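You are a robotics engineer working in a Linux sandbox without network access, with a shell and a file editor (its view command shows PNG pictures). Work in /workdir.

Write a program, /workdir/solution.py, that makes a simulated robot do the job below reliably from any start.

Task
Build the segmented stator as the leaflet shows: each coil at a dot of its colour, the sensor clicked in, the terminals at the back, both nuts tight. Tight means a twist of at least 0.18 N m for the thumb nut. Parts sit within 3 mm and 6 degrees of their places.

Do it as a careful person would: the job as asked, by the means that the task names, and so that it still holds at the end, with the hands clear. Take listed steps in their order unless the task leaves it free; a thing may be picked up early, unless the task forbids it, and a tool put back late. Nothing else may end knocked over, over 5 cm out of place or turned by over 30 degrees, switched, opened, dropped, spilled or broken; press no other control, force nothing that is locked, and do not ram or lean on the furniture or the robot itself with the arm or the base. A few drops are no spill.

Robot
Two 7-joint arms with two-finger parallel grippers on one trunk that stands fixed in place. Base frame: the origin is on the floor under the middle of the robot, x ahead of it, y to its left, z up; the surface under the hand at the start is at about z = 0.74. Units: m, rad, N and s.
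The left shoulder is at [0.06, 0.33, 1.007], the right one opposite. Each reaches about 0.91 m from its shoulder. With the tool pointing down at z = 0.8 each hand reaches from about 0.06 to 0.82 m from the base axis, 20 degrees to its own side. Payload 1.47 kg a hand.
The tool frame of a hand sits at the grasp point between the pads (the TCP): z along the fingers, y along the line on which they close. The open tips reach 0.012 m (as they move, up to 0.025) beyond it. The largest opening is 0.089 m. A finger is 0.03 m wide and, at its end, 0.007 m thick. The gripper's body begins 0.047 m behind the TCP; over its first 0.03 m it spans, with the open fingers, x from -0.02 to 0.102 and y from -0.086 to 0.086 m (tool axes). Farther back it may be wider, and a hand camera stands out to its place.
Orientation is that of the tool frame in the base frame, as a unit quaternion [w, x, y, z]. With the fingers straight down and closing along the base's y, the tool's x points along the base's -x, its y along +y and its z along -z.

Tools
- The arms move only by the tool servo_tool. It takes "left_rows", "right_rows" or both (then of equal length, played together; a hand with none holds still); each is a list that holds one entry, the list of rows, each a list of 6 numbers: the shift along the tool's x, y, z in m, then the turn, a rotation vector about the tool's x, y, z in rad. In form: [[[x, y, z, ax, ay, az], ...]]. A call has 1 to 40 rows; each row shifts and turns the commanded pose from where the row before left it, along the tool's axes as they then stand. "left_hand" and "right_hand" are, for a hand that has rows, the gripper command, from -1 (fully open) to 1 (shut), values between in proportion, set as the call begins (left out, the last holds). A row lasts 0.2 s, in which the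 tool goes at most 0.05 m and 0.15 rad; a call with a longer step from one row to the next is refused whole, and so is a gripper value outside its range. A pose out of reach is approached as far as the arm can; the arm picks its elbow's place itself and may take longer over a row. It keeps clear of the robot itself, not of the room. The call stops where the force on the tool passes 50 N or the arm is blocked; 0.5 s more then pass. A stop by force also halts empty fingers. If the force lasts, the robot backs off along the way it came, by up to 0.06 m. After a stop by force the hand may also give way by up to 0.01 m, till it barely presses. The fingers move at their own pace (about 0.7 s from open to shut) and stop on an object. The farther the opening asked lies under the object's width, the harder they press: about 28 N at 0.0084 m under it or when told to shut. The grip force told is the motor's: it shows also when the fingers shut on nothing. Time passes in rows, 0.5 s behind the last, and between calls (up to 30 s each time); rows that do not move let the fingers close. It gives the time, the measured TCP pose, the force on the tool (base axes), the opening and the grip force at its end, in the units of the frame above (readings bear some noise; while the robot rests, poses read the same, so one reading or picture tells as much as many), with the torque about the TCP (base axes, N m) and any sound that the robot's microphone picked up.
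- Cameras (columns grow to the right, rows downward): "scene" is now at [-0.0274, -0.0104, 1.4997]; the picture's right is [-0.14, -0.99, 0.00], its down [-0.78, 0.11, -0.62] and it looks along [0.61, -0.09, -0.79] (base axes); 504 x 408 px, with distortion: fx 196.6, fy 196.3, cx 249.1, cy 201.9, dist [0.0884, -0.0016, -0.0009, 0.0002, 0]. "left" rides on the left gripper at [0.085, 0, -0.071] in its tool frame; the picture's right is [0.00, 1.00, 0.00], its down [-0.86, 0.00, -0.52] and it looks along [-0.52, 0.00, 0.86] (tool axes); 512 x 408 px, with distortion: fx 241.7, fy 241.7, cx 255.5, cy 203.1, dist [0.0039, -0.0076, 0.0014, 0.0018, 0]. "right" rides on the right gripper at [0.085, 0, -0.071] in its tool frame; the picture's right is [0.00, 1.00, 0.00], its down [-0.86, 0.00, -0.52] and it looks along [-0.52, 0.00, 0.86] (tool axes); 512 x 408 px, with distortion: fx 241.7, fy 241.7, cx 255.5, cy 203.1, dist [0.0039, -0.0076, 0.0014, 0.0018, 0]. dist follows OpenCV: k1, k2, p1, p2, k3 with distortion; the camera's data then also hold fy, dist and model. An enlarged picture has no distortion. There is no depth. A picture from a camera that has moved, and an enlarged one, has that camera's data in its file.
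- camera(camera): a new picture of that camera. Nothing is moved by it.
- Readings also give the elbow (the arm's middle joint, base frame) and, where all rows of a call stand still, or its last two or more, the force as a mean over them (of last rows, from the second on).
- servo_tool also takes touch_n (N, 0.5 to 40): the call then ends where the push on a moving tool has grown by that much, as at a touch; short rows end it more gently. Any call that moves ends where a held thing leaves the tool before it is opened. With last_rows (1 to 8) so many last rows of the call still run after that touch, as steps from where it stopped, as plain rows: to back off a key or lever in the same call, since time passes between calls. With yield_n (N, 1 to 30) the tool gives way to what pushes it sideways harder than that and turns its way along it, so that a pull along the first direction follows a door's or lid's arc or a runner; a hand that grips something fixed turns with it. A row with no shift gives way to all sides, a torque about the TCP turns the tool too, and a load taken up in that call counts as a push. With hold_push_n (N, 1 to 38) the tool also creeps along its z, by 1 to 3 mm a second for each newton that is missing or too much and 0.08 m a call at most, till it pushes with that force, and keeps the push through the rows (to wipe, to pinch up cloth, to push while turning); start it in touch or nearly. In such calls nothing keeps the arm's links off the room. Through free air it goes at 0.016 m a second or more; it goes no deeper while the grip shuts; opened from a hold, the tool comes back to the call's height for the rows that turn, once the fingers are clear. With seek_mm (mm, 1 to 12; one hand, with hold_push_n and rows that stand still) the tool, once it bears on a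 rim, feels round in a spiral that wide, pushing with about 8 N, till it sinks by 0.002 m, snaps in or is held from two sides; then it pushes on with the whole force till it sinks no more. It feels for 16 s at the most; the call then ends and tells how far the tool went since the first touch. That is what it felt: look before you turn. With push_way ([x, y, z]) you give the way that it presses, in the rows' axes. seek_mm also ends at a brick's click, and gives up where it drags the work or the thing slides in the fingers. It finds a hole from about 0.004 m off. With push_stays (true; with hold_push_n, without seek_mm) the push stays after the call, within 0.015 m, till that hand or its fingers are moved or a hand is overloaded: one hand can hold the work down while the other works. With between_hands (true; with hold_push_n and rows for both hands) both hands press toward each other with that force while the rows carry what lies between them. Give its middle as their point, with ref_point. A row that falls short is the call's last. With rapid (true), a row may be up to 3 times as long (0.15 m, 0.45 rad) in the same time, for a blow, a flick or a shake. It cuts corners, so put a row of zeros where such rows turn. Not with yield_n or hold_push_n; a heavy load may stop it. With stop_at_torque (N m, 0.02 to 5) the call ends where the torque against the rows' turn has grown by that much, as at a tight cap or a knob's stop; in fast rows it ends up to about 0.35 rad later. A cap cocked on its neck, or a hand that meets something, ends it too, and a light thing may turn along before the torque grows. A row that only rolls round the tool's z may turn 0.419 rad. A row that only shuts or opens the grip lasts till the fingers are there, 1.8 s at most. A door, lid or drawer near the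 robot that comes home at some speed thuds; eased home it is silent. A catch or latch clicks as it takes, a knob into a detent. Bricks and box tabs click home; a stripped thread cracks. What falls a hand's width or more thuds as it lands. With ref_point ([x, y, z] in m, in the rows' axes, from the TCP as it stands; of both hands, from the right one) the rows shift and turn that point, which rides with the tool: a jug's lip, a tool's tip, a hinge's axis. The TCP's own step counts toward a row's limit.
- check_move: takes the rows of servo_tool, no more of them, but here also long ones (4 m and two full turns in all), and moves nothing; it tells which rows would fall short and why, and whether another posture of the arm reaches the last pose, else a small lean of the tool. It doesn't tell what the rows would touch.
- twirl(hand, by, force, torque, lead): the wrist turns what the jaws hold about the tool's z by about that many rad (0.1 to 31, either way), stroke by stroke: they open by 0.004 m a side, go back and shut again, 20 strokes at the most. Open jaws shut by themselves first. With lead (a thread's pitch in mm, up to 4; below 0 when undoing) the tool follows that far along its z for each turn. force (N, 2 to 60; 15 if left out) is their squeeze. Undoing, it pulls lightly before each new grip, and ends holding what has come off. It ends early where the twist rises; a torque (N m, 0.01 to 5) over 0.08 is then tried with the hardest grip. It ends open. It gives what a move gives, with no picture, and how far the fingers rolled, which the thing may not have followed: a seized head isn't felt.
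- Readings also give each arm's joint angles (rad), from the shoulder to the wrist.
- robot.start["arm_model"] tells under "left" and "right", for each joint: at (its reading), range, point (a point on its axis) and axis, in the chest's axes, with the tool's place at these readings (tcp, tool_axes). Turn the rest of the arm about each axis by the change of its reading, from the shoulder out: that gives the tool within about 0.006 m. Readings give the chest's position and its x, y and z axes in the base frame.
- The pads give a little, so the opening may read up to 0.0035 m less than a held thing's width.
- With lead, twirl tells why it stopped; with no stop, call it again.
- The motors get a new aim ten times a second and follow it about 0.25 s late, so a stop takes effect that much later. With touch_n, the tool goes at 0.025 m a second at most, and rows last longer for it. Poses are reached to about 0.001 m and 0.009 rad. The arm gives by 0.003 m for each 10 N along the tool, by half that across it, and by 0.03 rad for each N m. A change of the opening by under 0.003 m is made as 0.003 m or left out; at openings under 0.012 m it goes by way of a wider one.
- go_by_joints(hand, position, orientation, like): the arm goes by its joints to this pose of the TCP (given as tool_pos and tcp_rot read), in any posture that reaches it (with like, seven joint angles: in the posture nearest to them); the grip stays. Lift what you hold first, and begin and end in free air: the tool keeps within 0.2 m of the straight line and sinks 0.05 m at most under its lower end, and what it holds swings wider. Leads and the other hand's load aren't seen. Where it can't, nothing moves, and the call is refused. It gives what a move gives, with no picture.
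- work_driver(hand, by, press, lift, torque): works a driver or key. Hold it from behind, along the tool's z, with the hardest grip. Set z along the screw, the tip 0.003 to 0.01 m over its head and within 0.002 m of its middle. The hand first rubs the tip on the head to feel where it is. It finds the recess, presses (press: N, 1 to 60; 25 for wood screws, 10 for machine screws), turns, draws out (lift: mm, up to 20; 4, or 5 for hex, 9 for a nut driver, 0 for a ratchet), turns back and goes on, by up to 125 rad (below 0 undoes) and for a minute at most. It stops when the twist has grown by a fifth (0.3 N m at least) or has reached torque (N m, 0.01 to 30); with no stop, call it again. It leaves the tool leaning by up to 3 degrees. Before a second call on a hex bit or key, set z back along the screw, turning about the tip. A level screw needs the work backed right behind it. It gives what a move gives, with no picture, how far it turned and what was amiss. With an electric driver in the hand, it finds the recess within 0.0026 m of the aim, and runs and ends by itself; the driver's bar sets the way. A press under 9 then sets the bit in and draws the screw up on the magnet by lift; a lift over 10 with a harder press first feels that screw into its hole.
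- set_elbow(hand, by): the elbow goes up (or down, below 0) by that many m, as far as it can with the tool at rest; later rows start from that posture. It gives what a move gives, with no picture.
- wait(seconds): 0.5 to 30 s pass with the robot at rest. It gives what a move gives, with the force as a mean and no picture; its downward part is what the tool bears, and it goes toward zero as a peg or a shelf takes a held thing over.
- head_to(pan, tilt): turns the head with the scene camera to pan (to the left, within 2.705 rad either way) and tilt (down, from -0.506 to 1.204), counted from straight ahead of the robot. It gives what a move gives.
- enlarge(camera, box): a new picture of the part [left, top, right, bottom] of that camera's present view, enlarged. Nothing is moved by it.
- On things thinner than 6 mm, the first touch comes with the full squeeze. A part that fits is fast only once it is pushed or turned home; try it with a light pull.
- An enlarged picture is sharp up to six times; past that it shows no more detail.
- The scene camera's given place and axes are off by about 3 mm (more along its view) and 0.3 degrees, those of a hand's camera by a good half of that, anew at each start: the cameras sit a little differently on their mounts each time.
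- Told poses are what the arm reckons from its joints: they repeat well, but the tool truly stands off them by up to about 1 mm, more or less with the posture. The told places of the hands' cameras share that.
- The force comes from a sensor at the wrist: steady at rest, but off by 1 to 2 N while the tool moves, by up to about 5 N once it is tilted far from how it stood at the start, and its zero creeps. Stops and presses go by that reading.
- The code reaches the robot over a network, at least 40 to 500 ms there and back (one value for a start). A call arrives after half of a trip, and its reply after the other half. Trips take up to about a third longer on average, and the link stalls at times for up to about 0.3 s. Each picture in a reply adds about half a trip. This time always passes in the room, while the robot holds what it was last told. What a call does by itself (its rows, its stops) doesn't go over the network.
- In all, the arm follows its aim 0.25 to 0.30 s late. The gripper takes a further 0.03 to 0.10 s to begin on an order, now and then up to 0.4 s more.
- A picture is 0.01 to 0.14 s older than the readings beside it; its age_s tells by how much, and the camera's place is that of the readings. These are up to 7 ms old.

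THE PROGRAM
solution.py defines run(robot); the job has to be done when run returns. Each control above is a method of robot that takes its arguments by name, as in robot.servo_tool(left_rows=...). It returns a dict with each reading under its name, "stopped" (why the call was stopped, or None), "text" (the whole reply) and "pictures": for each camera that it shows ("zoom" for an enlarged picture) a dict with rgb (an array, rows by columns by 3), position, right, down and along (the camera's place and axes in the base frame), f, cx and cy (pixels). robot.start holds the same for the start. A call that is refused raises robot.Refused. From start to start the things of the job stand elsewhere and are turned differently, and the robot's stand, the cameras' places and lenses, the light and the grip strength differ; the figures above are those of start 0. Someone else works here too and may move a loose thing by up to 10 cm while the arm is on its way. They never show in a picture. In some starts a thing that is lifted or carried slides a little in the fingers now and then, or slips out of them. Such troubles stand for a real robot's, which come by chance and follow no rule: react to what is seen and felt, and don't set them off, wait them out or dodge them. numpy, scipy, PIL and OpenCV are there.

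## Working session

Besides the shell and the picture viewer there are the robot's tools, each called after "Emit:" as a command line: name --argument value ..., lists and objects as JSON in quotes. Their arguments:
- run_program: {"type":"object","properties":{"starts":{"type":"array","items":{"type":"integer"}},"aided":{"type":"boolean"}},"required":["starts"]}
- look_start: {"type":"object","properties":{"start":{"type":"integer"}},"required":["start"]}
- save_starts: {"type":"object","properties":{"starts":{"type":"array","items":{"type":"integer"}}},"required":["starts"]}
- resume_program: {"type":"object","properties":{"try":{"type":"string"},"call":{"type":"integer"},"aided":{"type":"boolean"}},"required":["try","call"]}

Start 0 reads:
clock: 0.0
left_tool_pos: [0.371, 0.3376, 1.0851]
left_tcp_rot: [0.0, 0.001, 1.0, 0.0]
left_wrist_force: [0.0, 0.0, 0.0]
left_ft_torque: [0.0, 0.0, 0.0]
left_width: 0.0888
left_finger_force: 0.0
left_joint angles: [1.335, -1.018, -0.752, 2.159, -0.639, 1.798, -2.431]
left_elbow: [0.0409, 0.561, 1.194]
right_tool_pos: [0.3812, -0.0895, 1.0646]
right_tcp_rot: [0.0, 0.0, 1.0, 0.0]
right_wrist_force: [0.0, 0.0, 0.0]
right_ft_torque: [0.0, 0.0, 0.0]
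right_width: 0.0888
right_finger_force: 0.1
right_joint angles: [0.791, -0.267, -0.127, 2.035, -0.035, 1.372, -2.468]
right_elbow: [0.046, -0.354, 1.3031]
chest position: [-0.0001, -0.0001, 1.007]
chest axes: [[1.0, 0.0, 0.0], [0.0, 1.0, 0.0], [0.0, 0.0, 1.0]]
head pan, tilt: [-0.14, 0.904]
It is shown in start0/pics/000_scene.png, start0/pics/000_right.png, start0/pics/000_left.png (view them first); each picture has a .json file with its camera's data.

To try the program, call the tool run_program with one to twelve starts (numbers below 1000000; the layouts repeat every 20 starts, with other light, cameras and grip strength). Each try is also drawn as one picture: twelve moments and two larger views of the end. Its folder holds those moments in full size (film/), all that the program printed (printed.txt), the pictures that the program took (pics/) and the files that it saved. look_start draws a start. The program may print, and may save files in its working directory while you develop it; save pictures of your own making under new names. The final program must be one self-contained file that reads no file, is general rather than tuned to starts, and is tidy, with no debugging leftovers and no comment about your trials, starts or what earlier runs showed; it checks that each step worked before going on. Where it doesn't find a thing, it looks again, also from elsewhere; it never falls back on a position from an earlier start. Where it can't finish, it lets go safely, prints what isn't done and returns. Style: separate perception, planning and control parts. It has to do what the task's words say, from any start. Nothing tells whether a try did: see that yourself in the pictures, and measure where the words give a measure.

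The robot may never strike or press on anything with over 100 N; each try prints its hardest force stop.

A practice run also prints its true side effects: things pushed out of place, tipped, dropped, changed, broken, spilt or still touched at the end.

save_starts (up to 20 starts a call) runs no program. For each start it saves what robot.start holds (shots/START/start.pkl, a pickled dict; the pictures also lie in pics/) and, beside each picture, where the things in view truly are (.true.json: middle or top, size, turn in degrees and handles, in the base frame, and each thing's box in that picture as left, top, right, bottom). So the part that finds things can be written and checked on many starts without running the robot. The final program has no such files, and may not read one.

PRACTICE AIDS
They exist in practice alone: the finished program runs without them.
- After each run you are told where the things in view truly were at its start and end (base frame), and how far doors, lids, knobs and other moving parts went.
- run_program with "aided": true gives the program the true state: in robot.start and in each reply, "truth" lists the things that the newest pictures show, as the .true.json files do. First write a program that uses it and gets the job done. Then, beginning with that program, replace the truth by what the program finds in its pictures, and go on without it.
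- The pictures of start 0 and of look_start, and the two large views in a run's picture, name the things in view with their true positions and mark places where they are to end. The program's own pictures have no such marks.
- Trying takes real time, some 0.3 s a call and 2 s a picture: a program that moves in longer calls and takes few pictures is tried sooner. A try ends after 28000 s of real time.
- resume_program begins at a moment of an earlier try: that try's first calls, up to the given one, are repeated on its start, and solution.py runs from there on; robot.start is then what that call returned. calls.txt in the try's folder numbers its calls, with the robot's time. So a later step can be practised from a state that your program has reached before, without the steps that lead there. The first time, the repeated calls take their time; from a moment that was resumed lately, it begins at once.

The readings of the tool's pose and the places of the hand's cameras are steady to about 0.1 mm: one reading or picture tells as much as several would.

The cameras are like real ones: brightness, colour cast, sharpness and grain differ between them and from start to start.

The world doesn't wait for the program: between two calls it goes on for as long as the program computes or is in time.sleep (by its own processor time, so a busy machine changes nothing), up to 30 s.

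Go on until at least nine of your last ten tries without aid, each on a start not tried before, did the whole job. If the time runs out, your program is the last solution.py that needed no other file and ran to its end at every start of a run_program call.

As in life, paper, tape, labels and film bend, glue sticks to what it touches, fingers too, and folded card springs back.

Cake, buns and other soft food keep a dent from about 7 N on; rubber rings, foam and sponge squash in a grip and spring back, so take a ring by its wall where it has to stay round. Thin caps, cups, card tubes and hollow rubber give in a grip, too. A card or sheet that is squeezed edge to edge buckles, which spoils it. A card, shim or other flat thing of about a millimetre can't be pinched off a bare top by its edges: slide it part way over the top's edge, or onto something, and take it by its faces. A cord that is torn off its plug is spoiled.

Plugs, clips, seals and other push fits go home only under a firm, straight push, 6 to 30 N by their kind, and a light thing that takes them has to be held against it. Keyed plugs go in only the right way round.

```bash
cd /workdir; ls -laR . | head -50; for f in start0/pics/*.json; do echo $f; cat $f; echo; done; nproc; free -g; python3 -c "import cv2, scipy, numpy; print(cv2.__version__, scipy.__version__, numpy.__version__)"
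```

```text
.:
total 16
drwxr-xr-x  4 agent agent 4096 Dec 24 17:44 .
drwxr-xr-x 22 root  root  4096 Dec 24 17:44 ..
drwxr-xr-x  2 agent agent 4096 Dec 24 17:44 pics
drwxr-xr-x  3 agent agent 4096 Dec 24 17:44 start0

./pics:
total 8
drwxr-xr-x 2 agent agent 4096 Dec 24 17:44 .
drwxr-xr-x 4 agent agent 4096 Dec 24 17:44 ..

./start0:
total 12
drwxr-xr-x 3 agent agent 4096 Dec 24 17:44 .
drwxr-xr-x 4 agent agent 4096 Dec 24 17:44 ..
drwxr-xr-x 2 agent agent 4096 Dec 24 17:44 pics

./start0/pics:
total 976
drwxr-xr-x 2 agent agent   4096 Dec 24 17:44 .
drwxr-xr-x 3 agent agent   4096 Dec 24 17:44 ..
-rw-r--r-- 1 agent agent    269 Jan  1  1970 000_left.json
-rw-r--r-- 1 agent agent 273996 Jan  1  1970 000_left.png
-rw-r--r-- 1 agent agent    272 Jan  1  1970 000_right.json
-rw-r--r-- 1 agent agent 350379 Jan  1  1970 000_right.png
-rw-r--r-- 1 agent agent    279 Jan  1  1970 000_scene.json
-rw-r--r-- 1 agent agent 349470 Jan  1  1970 000_scene.png
start0/pics/000_left.json
{"position": [0.2855, 0.3375, 1.1555], "right": [0.002, 1.0, 0.0011], "down": [0.856, -0.0023, 0.517], "along": [0.517, -0.0001, -0.856], "f": 241.7, "cx": 255.5, "cy": 203.1, "fy": 241.7, "dist": [0.0039, -0.0076, 0.0014, 0.0018, 0], "model": "radial", "age_s": 0.047}
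start0/pics/000_right.json
{"position": [0.2964, -0.0899, 1.1351], "right": [0.0012, 1.0, 0.0009], "down": [0.856, -0.0015, 0.5169], "along": [0.5169, 0.0002, -0.856], "f": 241.7, "cx": 255.5, "cy": 203.1, "fy": 241.7, "dist": [0.0039, -0.0076, 0.0014, 0.0018, 0], "model": "radial", "age_s": 0.049}
start0/pics/000_scene.json
{"position": [-0.0274, -0.0104, 1.4997], "right": [-0.1387, -0.9903, 0.0], "down": [-0.7783, 0.109, -0.6184], "along": [0.6124, -0.0858, -0.7859], "f": 196.6, "cx": 249.1, "cy": 201.9, "fy": 196.3, "dist": [0.0884, -0.0016, -0.0009, 0.0002, 0], "model": "radial", "age_s": 0.035}
2
               total        used        free      shared  buff/cache   available
Mem:               3           0           3           0           0           3
Swap:              0           0           0
4.12.0 1.16.1 2.3.5
```

View /workdir/start0/pics/000_scene.png

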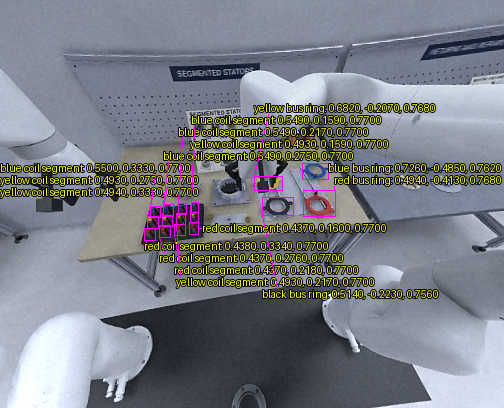

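View /workdir/start0/pics/000_right.png

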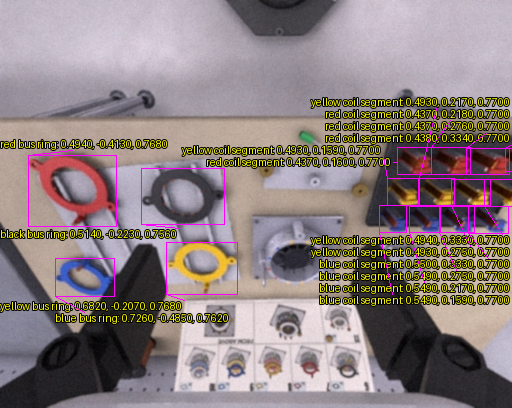

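View /workdir/start0/pics/000_left.png

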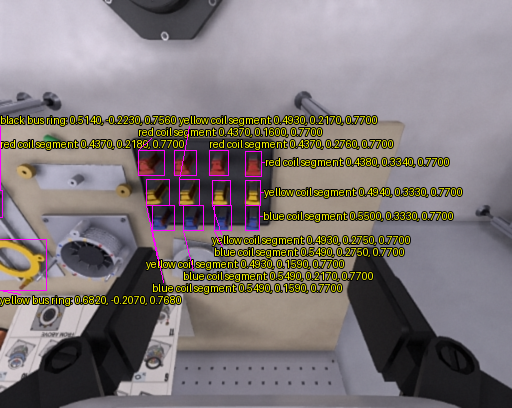

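Emit:
save_starts --starts '[0,1,2,3,4,5,6,7,8,9,10,11,12,13,14,15,16,17,18,19]'

```text
shots/0: start.pkl, pics/000_scene.true.json, pics/000_right.true.json, pics/000_left.true.json
shots/1: start.pkl, pics/000_scene.true.json, pics/000_right.true.json, pics/000_left.true.json
shots/2: start.pkl, pics/000_scene.true.json, pics/000_right.true.json, pics/000_left.true.json
shots/3: start.pkl, pics/000_scene.true.json, pics/000_right.true.json, pics/000_left.true.json
shots/4: start.pkl, pics/000_scene.true.json, pics/000_right.true.json, pics/000_left.true.json
shots/5: start.pkl, pics/000_scene.true.json, pics/000_right.true.json, pics/000_left.true.json
shots/6: start.pkl, pics/000_scene.true.json, pics/000_right.true.json, pics/000_left.true.json
shots/7: start.pkl, pics/000_scene.true.json, pics/000_right.true.json, pics/000_left.true.json
shots/8: start.pkl, pics/000_scene.true.json, pics/000_right.true.json, pics/000_left.true.json
shots/9: start.pkl, pics/000_scene.true.json, pics/000_right.true.json, pics/000_left.true.json
shots/10: start.pkl, pics/000_scene.true.json, pics/000_right.true.json, pics/000_left.true.json
shots/11: start.pkl, pics/000_scene.true.json, pics/000_right.true.json, pics/000_left.true.json
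shots/12: start.pkl, pics/000_scene.true.json, pics/000_right.true.json, pics/000_left.true.json
shots/13: start.pkl, pics/000_scene.true.json, pics/000_right.true.json, pics/000_left.true.json
shots/14: start.pkl, pics/000_scene.true.json, pics/000_right.true.json, pics/000_left.true.json
shots/15: start.pkl, pics/000_scene.true.json, pics/000_right.true.json, pics/000_left.true.json
shots/16: start.pkl, pics/000_scene.true.json, pics/000_right.true.json, pics/000_left.true.json
shots/17: start.pkl, pics/000_scene.true.json, pics/000_right.true.json, pics/000_left.true.json
shots/18: start.pkl, pics/000_scene.true.json, pics/000_right.true.json, pics/000_left.true.json
shots/19: start.pkl, pics/000_scene.true.json, pics/000_right.true.json, pics/000_left.true.json
```

Emit:
look_start --start 1

```text
clock: 0.0
left_tool_pos: [0.4107, 0.2135, 1.072]
left_tcp_rot: [0.0, 0.0, 1.0, 0.0]
left_wrist_force: [0.0, 0.0, 0.0]
left_ft_torque: [0.0, 0.0, 0.0]
left_width: 0.0889
left_finger_force: 0.0
left_joint angles: [0.651, -0.386, -0.267, 2.107, -0.101, 1.41, -2.723]
left_elbow: [0.018, 0.379, 1.2969]
right_tool_pos: [0.4315, -0.1684, 1.0306]
right_tcp_rot: [0.0, 0.0, 1.0, 0.0]
right_wrist_force: [0.0, 0.0, 0.0]
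right_ft_torque: [0.0, 0.0, 0.0]
right_width: 0.0889
right_finger_force: 0.1
right_joint angles: [1.442, -0.419, -0.871, 2.107, -0.326, 1.328, -2.445]
right_elbow: [0.0888, -0.4231, 1.288]
chest position: [-0.0001, -0.0001, 1.007]
chest axes: [[1.0, 0.0004, 0.0], [-0.0004, 1.0, 0.0], [0.0, 0.0, 1.0]]
head pan, tilt: [-0.332, 1.014]
pictures: runs/002_start1/pics/000_scene.png, runs/002_start1/pics/000_right.png, runs/002_start1/pics/000_left.png
```

```bash
cd /workdir; ls shots/0 shots/0/pics; cat shots/0/pics/000_right.true.json; echo; python3 -c "
import pickle
d=pickle.load(open('shots/0/start.pkl','rb'))
for k,v in d.items():
    if k=='pictures':
        for c,p in v.items(): print(c,{a:(b if a!='rgb' else b.shape) for a,b in p.items()})
    else: print(k,':',v)
"
```

```text
shots/0:
pics
start.pkl

shots/0/pics:
000_left.json
000_left.png
000_left.true.json
000_right.json
000_right.png
000_right.true.json
000_scene.json
000_scene.png
000_scene.true.json
{"time_s": 0.0, "things": [{"name": "red coil segment", "centre": [0.438, 0.334, 0.77], "size": [0.024, 0.026, 0.052], "yaw": 0.0, "tilt": 0, "foot_top_z": [0.744, 0.796], "box": [505, 148, 519, 171]}, {"name": "red coil segment", "centre": [0.437, 0.276, 0.77], "size": [0.024, 0.026, 0.052], "yaw": 3.0, "tilt": 0, "foot_top_z": [0.744, 0.796], "box": [466, 148, 509, 174]}, {"name": "yellow coil segment", "centre": [0.494, 0.333, 0.77], "size": [0.024, 0.026, 0.052], "yaw": -3.0, "tilt": 0, "foot_top_z": [0.744, 0.796], "box": [484, 179, 520, 206]}, {"name": "yellow coil segment", "centre": [0.493, 0.275, 0.77], "size": [0.024, 0.026, 0.052], "yaw": 0.0, "tilt": 0, "foot_top_z": [0.744, 0.796], "box": [451, 179, 490, 205]}, {"name": "blue coil segment", "centre": [0.55, 0.333, 0.77], "size": [0.024, 0.026, 0.052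], "yaw": -6.0, "tilt": 0, "foot_top_z": [0.744, 0.796], "box": [468, 206, 508, 233]}, {"name": "blue coil segment", "centre": [0.549, 0.275, 0.77], "size": [0.024, 0.026, 0.052], "yaw": -3.0, "tilt": 0, "foot_top_z": [0.744, 0.796], "box": [439, 206, 474, 232]}, {"name": "red coil segment", "centre": [0.437, 0.218, 0.77], "size": [0.024, 0.026, 0.052], "yaw": 6.0, "tilt": 0, "foot_top_z": [0.744, 0.796], "box": [431, 147, 470, 174]}, {"name": "red coil segment", "centre": [0.437, 0.16, 0.77], "size": [0.024, 0.026, 0.052], "yaw": 9.0, "tilt": 0, "foot_top_z": [0.744, 0.796], "box": [397, 147, 431, 174]}, {"name": "yellow coil segment", "centre": [0.493, 0.217, 0.77], "size": [0.024, 0.026, 0.052], "yaw": 3.0, "tilt": 0, "foot_top_z": [0.744, 0.796], "box": [419, 178, 454, 205]}, {"name": "yellow coil segment", "centre": [0.493, 0.159, 0.77], "size": [0.024, 0.026, 0.052], "yaw": 6.0, "tilt": 0, "foot_top_z": [0.744, 0.796], "box": [387, 178, 418, 205]}, {"name": "blue coil segment", "centre": [0.549, 0.217, 0.77], "size": [0.024, 0.026, 0.052], "yaw": 0.0, "tilt": 0, "foot_top_z": [0.744, 0.796], "box": [409, 206, 440, 232]}, {"name": "blue coil segment", "centre": [0.549, 0.159, 0.77], "size": [0.024, 0.026, 0.052], "yaw": 3.0, "tilt": 0, "foot_top_z": [0.744, 0.796], "box": [379, 205, 406, 232]}, {"name": "black bus ring", "centre": [0.514, -0.223, 0.756], "size": [0.15, 0.11, 0.005], "yaw": -85.0, "tilt": 0, "foot_top_z": [0.754, 0.759], "box": [141, 168, 224, 224]}, {"name": "red bus ring", "centre": [0.494, -0.413, 0.768], "size": [0.15, 0.12, 0.029], "yaw": -129.0, "tilt": 0, "foot_top_z": [0.754, 0.783], "box": [28, 155, 116, 226]}, {"name": "yellow bus ring", "centre": [0.682, -0.207, 0.768], "size": [0.15, 0.128, 0.029], "yaw": -85.0, "tilt": 0, "foot_top_z": [0.754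, 0.783], "box": [166, 242, 237, 294]}, {"name": "blue bus ring", "centre": [0.726, -0.485, 0.762], "size": [0.15, 0.12, 0.029], "yaw": 95.0, "tilt": 6, "foot_top_z": [0.74, 0.784], "box": [55, 258, 114, 296]}]}
stopped : None
text : clock: 0.0
left_tool_pos: [0.371, 0.3376, 1.0851]
left_tcp_rot: [0.0, 0.001, 1.0, 0.0]
left_wrist_force: [0.0, 0.0, 0.0]
left_ft_torque: [0.0, 0.0, 0.0]
left_width: 0.0888
left_finger_force: 0.0
left_joint angles: [1.335, -1.018, -0.752, 2.159, -0.639, 1.798, -2.431]
left_elbow: [0.0409, 0.561, 1.194]
right_tool_pos: [0.3812, -0.0895, 1.0646]
right_tcp_rot: [0.0, 0.0, 1.0, 0.0]
right_wrist_force: [0.0, 0.0, 0.0]
right_ft_torque: [0.0, 0.0, 0.0]
right_width: 0.0888
right_finger_force: 0.1
right_joint angles: [0.791, -0.267, -0.127, 2.035, -0.035, 1.372, -2.468]
right_elbow: [0.046, -0.354, 1.3031]
chest position: [-0.0001, -0.0001, 1.007]
chest axes: [[1.0, 0.0, 0.0], [0.0, 1.0, 0.0], [0.0, 0.0, 1.0]]
head pan, tilt: [-0.14, 0.904]
clock : 0.0
left_tool_pos : [0.371, 0.3376, 1.0851]
left_tcp_rot : [0.0, 0.001, 1.0, 0.0]
left_wrist_force : [0.0, 0.0, 0.0]
left_ft_torque : [0.0, 0.0, 0.0]
left_width : 0.0888
left_finger_force : 0.0
left_joint angles : [1.335, -1.018, -0.752, 2.159, -0.639, 1.798, -2.431]
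left_elbow : [0.0409, 0.561, 1.194]
right_tool_pos : [0.3812, -0.0895, 1.0646]
right_tcp_rot : [0.0, 0.0, 1.0, 0.0]
right_wrist_force : [0.0, 0.0, 0.0]
right_ft_torque : [0.0, 0.0, 0.0]
right_width : 0.0888
right_finger_force : 0.1
right_joint angles : [0.791, -0.267, -0.127, 2.035, -0.035, 1.372, -2.468]
right_elbow : [0.046, -0.354, 1.3031]
chest position : [-0.0001, -0.0001, 1.007]
chest axes : [[1.0, 0.0, 0.0], [0.0, 1.0, 0.0], [0.0, 0.0, 1.0]]
head pan, tilt : [-0.14, 0.904]
scene {'position': array([-0.0274, -0.0104,  1.4997]), 'right': array([-0.1387, -0.9903,  0.    ]), 'down': array([-0.7783,  0.109 , -0.6184]), 'along': array([ 0.6124, -0.0858, -0.7859]), 'f': 196.6, 'cx': 249.1, 'cy': 201.9, 'fy': 196.3, 'dist': array([ 0.0884, -0.0016, -0.0009,  0.0002,  0.    ]), 'model': 'radial', 'age_s': 0.035, 'rgb': (408, 504, 3)}
right {'position': array([ 0.2964, -0.0899,  1.1351]), 'right': array([1.2e-03, 1.0e+00, 9.0e-04]), 'down': array([ 0.856 , -0.0015,  0.5169]), 'along': array([ 5.169e-01,  2.000e-04, -8.560e-01]), 'f': 241.7, 'cx': 255.5, 'cy': 203.1, 'fy': 241.7, 'dist': array([ 0.0039, -0.0076,  0.0014,  0.0018,  0.    ]), 'model': 'radial', 'age_s': 0.049, 'rgb': (408, 512, 3)}
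left {'position': array([0.2855, 0.3375, 1.1555]), 'right': array([0.002 , 1.    , 0.0011]), 'down': array([ 0.856 , -0.0023,  0.517 ]), 'along': array([ 5.17e-01, -1.00e-04, -8.56e-01]), 'f': 241.7, 'cx': 255.5, 'cy': 203.1, 'fy': 241.7, 'dist': array([ 0.0039, -0.0076,  0.0014,  0.0018,  0.    ]), 'model': 'radial', 'age_s': 0.047, 'rgb': (408, 512, 3)}
arm_model : {'left': {'at': [1.3343, -1.01683, -0.75154, 2.15845, -0.63862, 1.79769, -2.43089], 'range': [[-3.05433, 3.05433], [-2.02458, 2.05949], [-3.05433, 3.05433], [-0.05236, 3.15905], [-3.05433, 3.05433], [-1.65806, 3.10669], [-3.05433, 3.05433]], 'point': [[0.06, 0.33, 0.0], [0.06, 0.33, 0.0], [0.0016, 0.5723, 0.1541], [0.0412, 0.561, 0.1868], [0.3134, 0.3873, 0.3246], [0.3134, 0.3873, 0.3246], [0.371, 0.3376, 0.2277]], 'axis': [[0.0, 0.0, -1.0], [0.9722, 0.2342, 0.0], [0.1992, -0.8268, -0.526], [0.6262, 0.5203, -0.5806], [-0.7378, 0.6363, -0.2256], [0.6531, 0.7573, 0.0002], [-0.0006, 0.0003, 1.0]], 'slides': [False, False, False, False, False, False, False], 'tcp': [0.3711, 0.3376, 0.0779], 'tool_axes': [[-1.0, 0.0009, -0.0006], [0.0009, 1.0, -0.0003], [0.0006, -0.0003, -1.0]]}, 'right': {'at': [0.79116, -0.26669, -0.12828, 2.0347, -0.03438, 1.37131, -2.46737], 'range': [[-3.05433, 3.05433], [-2.02458, 2.05949], [-3.05433, 3.05433], [-0.05236, 3.15905], [-3.05433, 3.05433], [-1.65806, 3.10669], [-3.05433, 3.05433]], 'point': [[0.06, -0.33, 0.0], [0.06, -0.33, 0.0], [0.0057, -0.3849, 0.2826], [0.0458, -0.3539, 0.2964], [0.3217, -0.1368, 0.3045], [0.3217, -0.1368, 0.3045], [0.3811, -0.0894, 0.2075]], 'axis': [[0.0, 0.0, 1.0], [-0.7112, 0.703, 0.0], [-0.1852, -0.1874, 0.9647], [-0.6186, 0.785, 0.0337], [0.7658, 0.6119, -0.1979], [-0.6243, 0.7812, 0.0], [0.0002, 0.0001, -1.0]], 'slides': [False, False, False, False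, False, False, False], 'tcp': [0.3812, -0.0893, 0.0577], 'tool_axes': [[-1.0, 0.0, -0.0002], [0.0, 1.0, 0.0001], [0.0002, 0.0001, -1.0]]}}
```

```bash
cd /workdir; mkdir -p my; python3 -c "
import cv2,numpy as np
for s in range(0,20,4):
  rows=[]
  for k in range(s,s+4):
    ims=[cv2.imread(f'shots/{k}/pics/000_{c}.png') for c in ('scene','right','left')]
    rows.append(np.hstack(ims))
  cv2.imwrite(f'my/starts{s}.png',np.vstack(rows))
"
```

```text
(no output)
```

View /workdir/my/starts0.png

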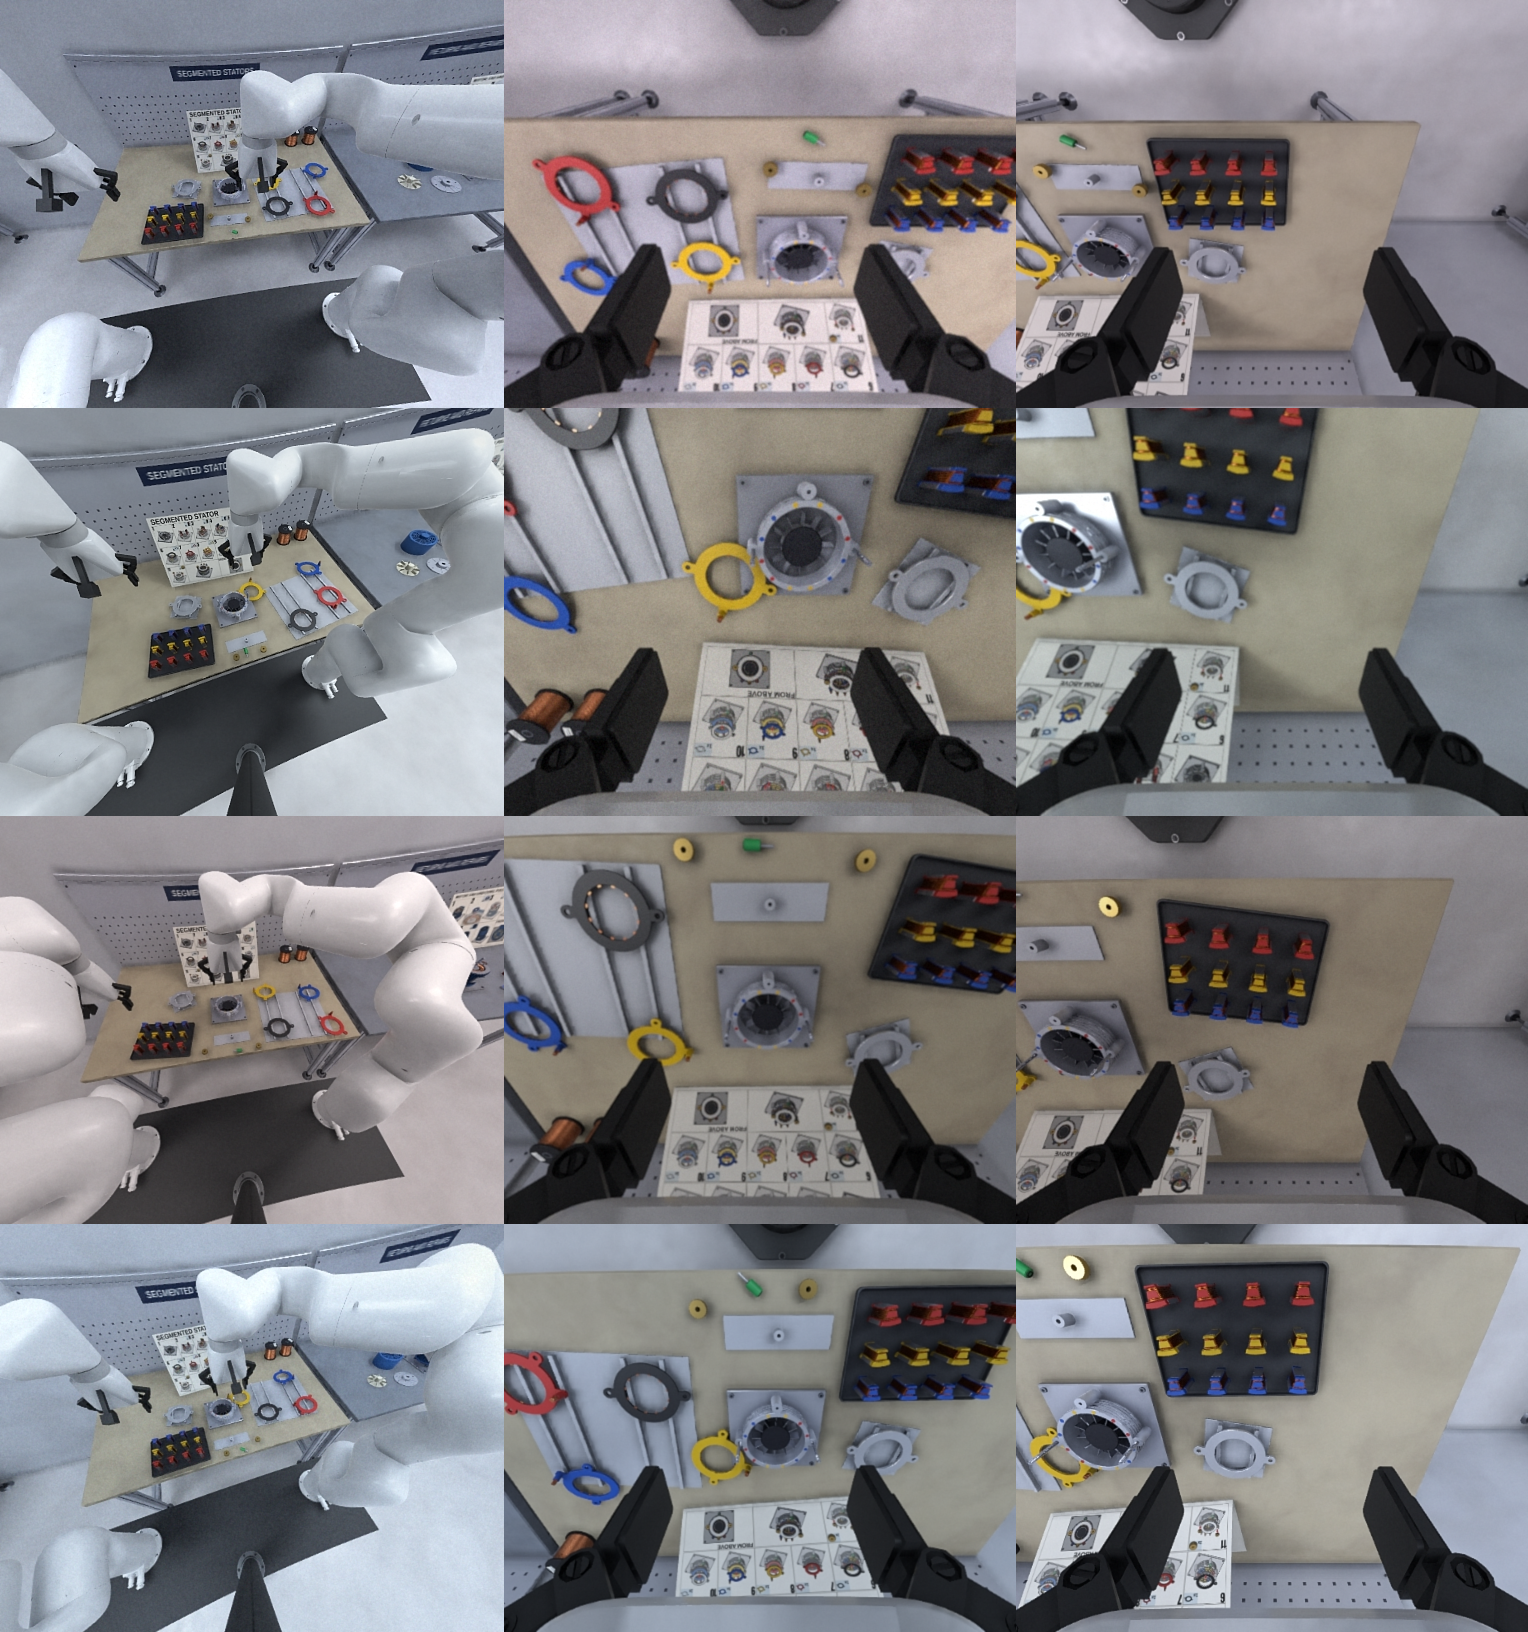

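```bash
cd /workdir; python3 -c "
import cv2,numpy as np
ims=[cv2.imread(f'shots/{k}/pics/000_right.png') for k in range(4,20)]
cv2.imwrite('my/rights.png',np.vstack([np.hstack(ims[i:i+4]) for i in range(0,16,4)]))
import json,pickle
for k in range(20):
    T={}
    for c in ('scene','right','left'):
        for t in json.load(open(f'shots/{k}/pics/000_{c}.true.json'))['things']:
            T[(t['name'],tuple(t['centre']))]=t
    d=pickle.load(open(f'shots/{k}/start.pkl','rb'))
    print(k, d['left_tool_pos'],d['right_tool_pos'],d['head pan, tilt'])
    for t in T.values():
        if 'coil' not in t['name']: print('   ',t['name'],t['centre'],t['size'],t['yaw'],t['tilt'],t['foot_top_z'])
"
```

```text
0 [0.371, 0.3376, 1.0851] [0.3812, -0.0895, 1.0646] [-0.14, 0.904]
    black bus ring [0.514, -0.223, 0.756] [0.15, 0.11, 0.005] -85.0 0 [0.754, 0.759]
    red bus ring [0.494, -0.413, 0.768] [0.15, 0.12, 0.029] -129.0 0 [0.754, 0.783]
    yellow bus ring [0.682, -0.207, 0.768] [0.15, 0.128, 0.029] -85.0 0 [0.754, 0.783]
    blue bus ring [0.726, -0.485, 0.762] [0.15, 0.12, 0.029] 95.0 6 [0.74, 0.784]
1 [0.4107, 0.2135, 1.072] [0.4315, -0.1684, 1.0306] [-0.332, 1.014]
    black bus ring [0.276, -0.376, 0.756] [0.15, 0.11, 0.005] -83.0 0 [0.754, 0.759]
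    red bus ring [0.347, -0.549, 0.768] [0.15, 0.12, 0.029] 48.0 0 [0.754, 0.783]
    yellow bus ring [0.509, -0.217, 0.764] [0.15, 0.128, 0.029] -105.0 5 [0.742, 0.787]
    blue bus ring [0.551, -0.55, 0.763] [0.15, 0.12, 0.029] -148.0 10 [0.733, 0.793]
2 [0.4124, 0.3389, 1.0444] [0.4622, -0.0241, 1.0679] [-0.171, 0.932]
    black bus ring [0.428, -0.241, 0.756] [0.15, 0.11, 0.005] -93.0 0 [0.754, 0.759]
    red bus ring [0.404, -0.504, 0.762] [0.15, 0.12, 0.029] -136.0 8 [0.734, 0.79]
    yellow bus ring [0.681, -0.222, 0.763] [0.15, 0.128, 0.029] -13.0 8 [0.735, 0.792]
    blue bus ring [0.631, -0.464, 0.763] [0.15, 0.12, 0.029] -25.0 8 [0.736, 0.791]
3 [0.4043, 0.2253, 1.0411] [0.3818, -0.0897, 1.0727] [-0.318, 0.998]
    black bus ring [0.463, -0.285, 0.756] [0.15, 0.11, 0.005] -93.0 0 [0.754, 0.759]
    red bus ring [0.448, -0.493, 0.768] [0.15, 0.12, 0.029] -45.0 0 [0.754, 0.783]
    yellow bus ring [0.613, -0.168, 0.764] [0.15, 0.128, 0.029] -14.0 5 [0.742, 0.787]
    blue bus ring [0.685, -0.468, 0.766] [0.15, 0.12, 0.029] 164.0 10 [0.734, 0.797]
4 [0.4439, 0.462, 1.031] [0.3906, -0.027, 1.0873] [-0.204, 0.944]
    black bus ring [0.424, -0.233, 0.756] [0.15, 0.11, 0.005] -88.0 0 [0.754, 0.759]
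    red bus ring [0.402, -0.488, 0.763] [0.15, 0.12, 0.029] 136.0 8 [0.736, 0.791]
    yellow bus ring [0.623, -0.145, 0.768] [0.15, 0.128, 0.029] -131.0 1 [0.751, 0.784]
    blue bus ring [0.642, -0.35, 0.763] [0.15, 0.12, 0.029] -95.0 10 [0.736, 0.79]
5 [0.4815, 0.3908, 1.0658] [0.5114, -0.0767, 1.1058] [-0.223, 0.977]
    black bus ring [0.424, -0.315, 0.756] [0.15, 0.11, 0.005] -86.0 0 [0.754, 0.759]
    red bus ring [0.47, -0.553, 0.764] [0.15, 0.12, 0.029] 1.0 10 [0.74, 0.789]
    yellow bus ring [0.619, -0.265, 0.765] [0.15, 0.128, 0.029] 99.0 7 [0.739, 0.792]
    blue bus ring [0.678, -0.546, 0.763] [0.15, 0.12, 0.029] 22.0 9 [0.74, 0.787]
6 [0.3642, 0.1433, 1.1094] [0.3458, -0.1825, 1.106] [-0.351, 0.942]
    black bus ring [0.419, -0.368, 0.756] [0.15, 0.11, 0.005] -86.0 0 [0.754, 0.759]
    red bus ring [0.412, -0.59, 0.768] [0.15, 0.12, 0.029] 103.0 11 [0.738, 0.797]
    yellow bus ring [0.628, -0.303, 0.764] [0.15, 0.128, 0.029] -95.0 9 [0.738, 0.791]
    blue bus ring [0.602, -0.627, 0.762] [0.15, 0.12, 0.029] 100.0 6 [0.738, 0.787]
7 [0.4872, 0.4364, 1.0341] [0.3899, -0.0301, 1.0992] [-0.124, 1.002]
    black bus ring [0.345, -0.21, 0.756] [0.15, 0.11, 0.005] -90.0 0 [0.754, 0.759]
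    red bus ring [0.411, -0.479, 0.763] [0.15, 0.12, 0.029] 84.0 6 [0.739, 0.786]
    yellow bus ring [0.52, -0.138, 0.768] [0.15, 0.128, 0.029] 81.0 1 [0.752, 0.784]
    blue bus ring [0.622, -0.325, 0.757] [0.15, 0.12, 0.029] 110.0 2 [0.739, 0.775]
8 [0.3859, 0.0672, 1.088] [0.3459, -0.1821, 1.1123] [-0.497, 1.051]
    black bus ring [0.323, -0.452, 0.756] [0.15, 0.11, 0.005] -94.0 0 [0.754, 0.759]
    red bus ring [0.316, -0.632, 0.768] [0.15, 0.12, 0.029] -94.0 0 [0.754, 0.783]
    yellow bus ring [0.534, -0.451, 0.767] [0.15, 0.128, 0.029] 162.0 8 [0.739, 0.795]
    blue bus ring [0.5, -0.743, 0.762] [0.15, 0.12, 0.029] 110.0 6 [0.737, 0.786]
9 [0.4086, 0.2176, 1.0678] [0.3691, -0.1306, 1.0966] [-0.29, 0.993]
    black bus ring [0.387, -0.318, 0.756] [0.15, 0.11, 0.005] -95.0 0 [0.754, 0.759]
    red bus ring [0.338, -0.543, 0.766] [0.15, 0.12, 0.029] 91.0 9 [0.738, 0.794]
    yellow bus ring [0.597, -0.39, 0.764] [0.15, 0.128, 0.029] 90.0 9 [0.737, 0.792]
    blue bus ring [0.581, -0.578, 0.764] [0.15, 0.12, 0.029] 120.0 7 [0.739, 0.788]
10 [0.4167, 0.2007, 1.0859] [0.4428, -0.1347, 1.0522] [-0.298, 0.911]
    black bus ring [0.49, -0.413, 0.756] [0.15, 0.11, 0.005] -79.0 0 [0.754, 0.759]
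    red bus ring [0.517, -0.639, 0.767] [0.15, 0.12, 0.029] 12.0 12 [0.74, 0.793]
    yellow bus ring [0.727, -0.337, 0.764] [0.15, 0.128, 0.029] 134.0 9 [0.736, 0.792]
    blue bus ring [0.735, -0.592, 0.764] [0.15, 0.12, 0.029] 50.0 9 [0.735, 0.792]
11 [0.3565, 0.1614, 1.1287] [0.4329, -0.1637, 1.0524] [-0.424, 1.051]
    black bus ring [0.344, -0.375, 0.756] [0.15, 0.11, 0.005] -98.0 0 [0.754, 0.759]
    red bus ring [0.262, -0.595, 0.762] [0.15, 0.12, 0.029] 137.0 9 [0.735, 0.789]
    yellow bus ring [0.528, -0.375, 0.768] [0.15, 0.128, 0.029] -88.0 0 [0.754, 0.783]
    blue bus ring [0.544, -0.654, 0.763] [0.15, 0.12, 0.029] 67.0 9 [0.734, 0.792]
12 [0.4252, 0.1815, 1.0607] [0.3392, -0.1966, 1.1296] [-0.469, 1.018]
    black bus ring [0.414, -0.42, 0.756] [0.15, 0.11, 0.005] -102.0 0 [0.754, 0.759]
    red bus ring [0.335, -0.653, 0.764] [0.15, 0.12, 0.029] -73.0 8 [0.736, 0.793]
    yellow bus ring [0.633, -0.417, 0.764] [0.15, 0.128, 0.029] 175.0 9 [0.734, 0.793]
    blue bus ring [0.572, -0.629, 0.768] [0.15, 0.12, 0.029] -148.0 0 [0.754, 0.783]
13 [0.3816, 0.2614, 1.1076] [0.3647, -0.1425, 1.1063] [-0.412, 1.014]
    black bus ring [0.329, -0.321, 0.756] [0.15, 0.11, 0.005] -88.0 0 [0.754, 0.759]
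    red bus ring [0.297, -0.52, 0.766] [0.15, 0.12, 0.029] 151.0 10 [0.739, 0.794]
    yellow bus ring [0.576, -0.329, 0.765] [0.15, 0.128, 0.029] 9.0 8 [0.737, 0.792]
    blue bus ring [0.565, -0.575, 0.763] [0.15, 0.12, 0.029] 124.0 8 [0.736, 0.79]
14 [0.4377, 0.1496, 1.0391] [0.3248, -0.2182, 1.1298] [-0.356, 0.908]
    black bus ring [0.368, -0.444, 0.756] [0.15, 0.11, 0.005] -92.0 0 [0.754, 0.759]
    red bus ring [0.332, -0.681, 0.765] [0.15, 0.12, 0.029] -79.0 8 [0.738, 0.793]
    yellow bus ring [0.573, -0.382, 0.763] [0.15, 0.128, 0.029] 37.0 10 [0.731, 0.794]
    blue bus ring [0.518, -0.669, 0.768] [0.15, 0.12, 0.029] -109.0 11 [0.737, 0.799]
15 [0.4013, 0.229, 1.1026] [0.4323, -0.1664, 1.0389] [-0.405, 1.004]
    black bus ring [0.338, -0.32, 0.756] [0.15, 0.11, 0.005] -93.0 0 [0.754, 0.759]
    red bus ring [0.297, -0.545, 0.764] [0.15, 0.12, 0.029] -72.0 9 [0.737, 0.791]
    yellow bus ring [0.608, -0.288, 0.762] [0.15, 0.128, 0.029] -88.0 9 [0.733, 0.791]
    blue bus ring [0.495, -0.554, 0.767] [0.15, 0.12, 0.029] 78.0 10 [0.739, 0.795]
16 [0.3311, 0.2093, 1.126] [0.3777, -0.1046, 1.1146] [-0.173, 0.911]
    black bus ring [0.506, -0.307, 0.756] [0.15, 0.11, 0.005] -80.0 0 [0.754, 0.759]
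    red bus ring [0.535, -0.564, 0.763] [0.15, 0.12, 0.029] 152.0 7 [0.737, 0.789]
    yellow bus ring [0.687, -0.306, 0.768] [0.15, 0.128, 0.029] 106.0 0 [0.754, 0.783]
    blue bus ring [0.723, -0.528, 0.763] [0.15, 0.12, 0.029] 2.0 8 [0.739, 0.787]
17 [0.3827, 0.2606, 1.1075] [0.3752, -0.1122, 1.1003] [-0.187, 0.906]
    black bus ring [0.435, -0.302, 0.756] [0.15, 0.11, 0.005] -88.0 0 [0.754, 0.759]
    red bus ring [0.423, -0.506, 0.768] [0.15, 0.12, 0.029] -164.0 0 [0.754, 0.783]
    yellow bus ring [0.624, -0.246, 0.766] [0.15, 0.128, 0.029] -16.0 11 [0.735, 0.797]
    blue bus ring [0.673, -0.547, 0.763] [0.15, 0.12, 0.029] 29.0 8 [0.736, 0.79]
18 [0.4372, 0.1522, 1.0631] [0.429, -0.1739, 1.0311] [-0.459, 1.035]
    black bus ring [0.338, -0.369, 0.756] [0.15, 0.11, 0.005] -91.0 0 [0.754, 0.759]
    red bus ring [0.375, -0.621, 0.763] [0.15, 0.12, 0.029] -149.0 9 [0.734, 0.792]
    yellow bus ring [0.516, -0.312, 0.768] [0.15, 0.128, 0.029] -98.0 1 [0.752, 0.784]
    blue bus ring [0.598, -0.555, 0.764] [0.15, 0.12, 0.029] 15.0 8 [0.738, 0.79]
19 [0.3956, 0.2404, 1.0778] [0.3876, -0.0555, 1.1083] [-0.244, 0.93]
    black bus ring [0.488, -0.244, 0.756] [0.15, 0.11, 0.005] -94.0 0 [0.754, 0.759]
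    red bus ring [0.432, -0.463, 0.763] [0.15, 0.12, 0.029] -21.0 8 [0.736, 0.791]
    yellow bus ring [0.689, -0.239, 0.768] [0.15, 0.128, 0.029] 74.0 9 [0.739, 0.797]
    blue bus ring [0.666, -0.499, 0.765] [0.15, 0.12, 0.029] -91.0 8 [0.74, 0.79]
```

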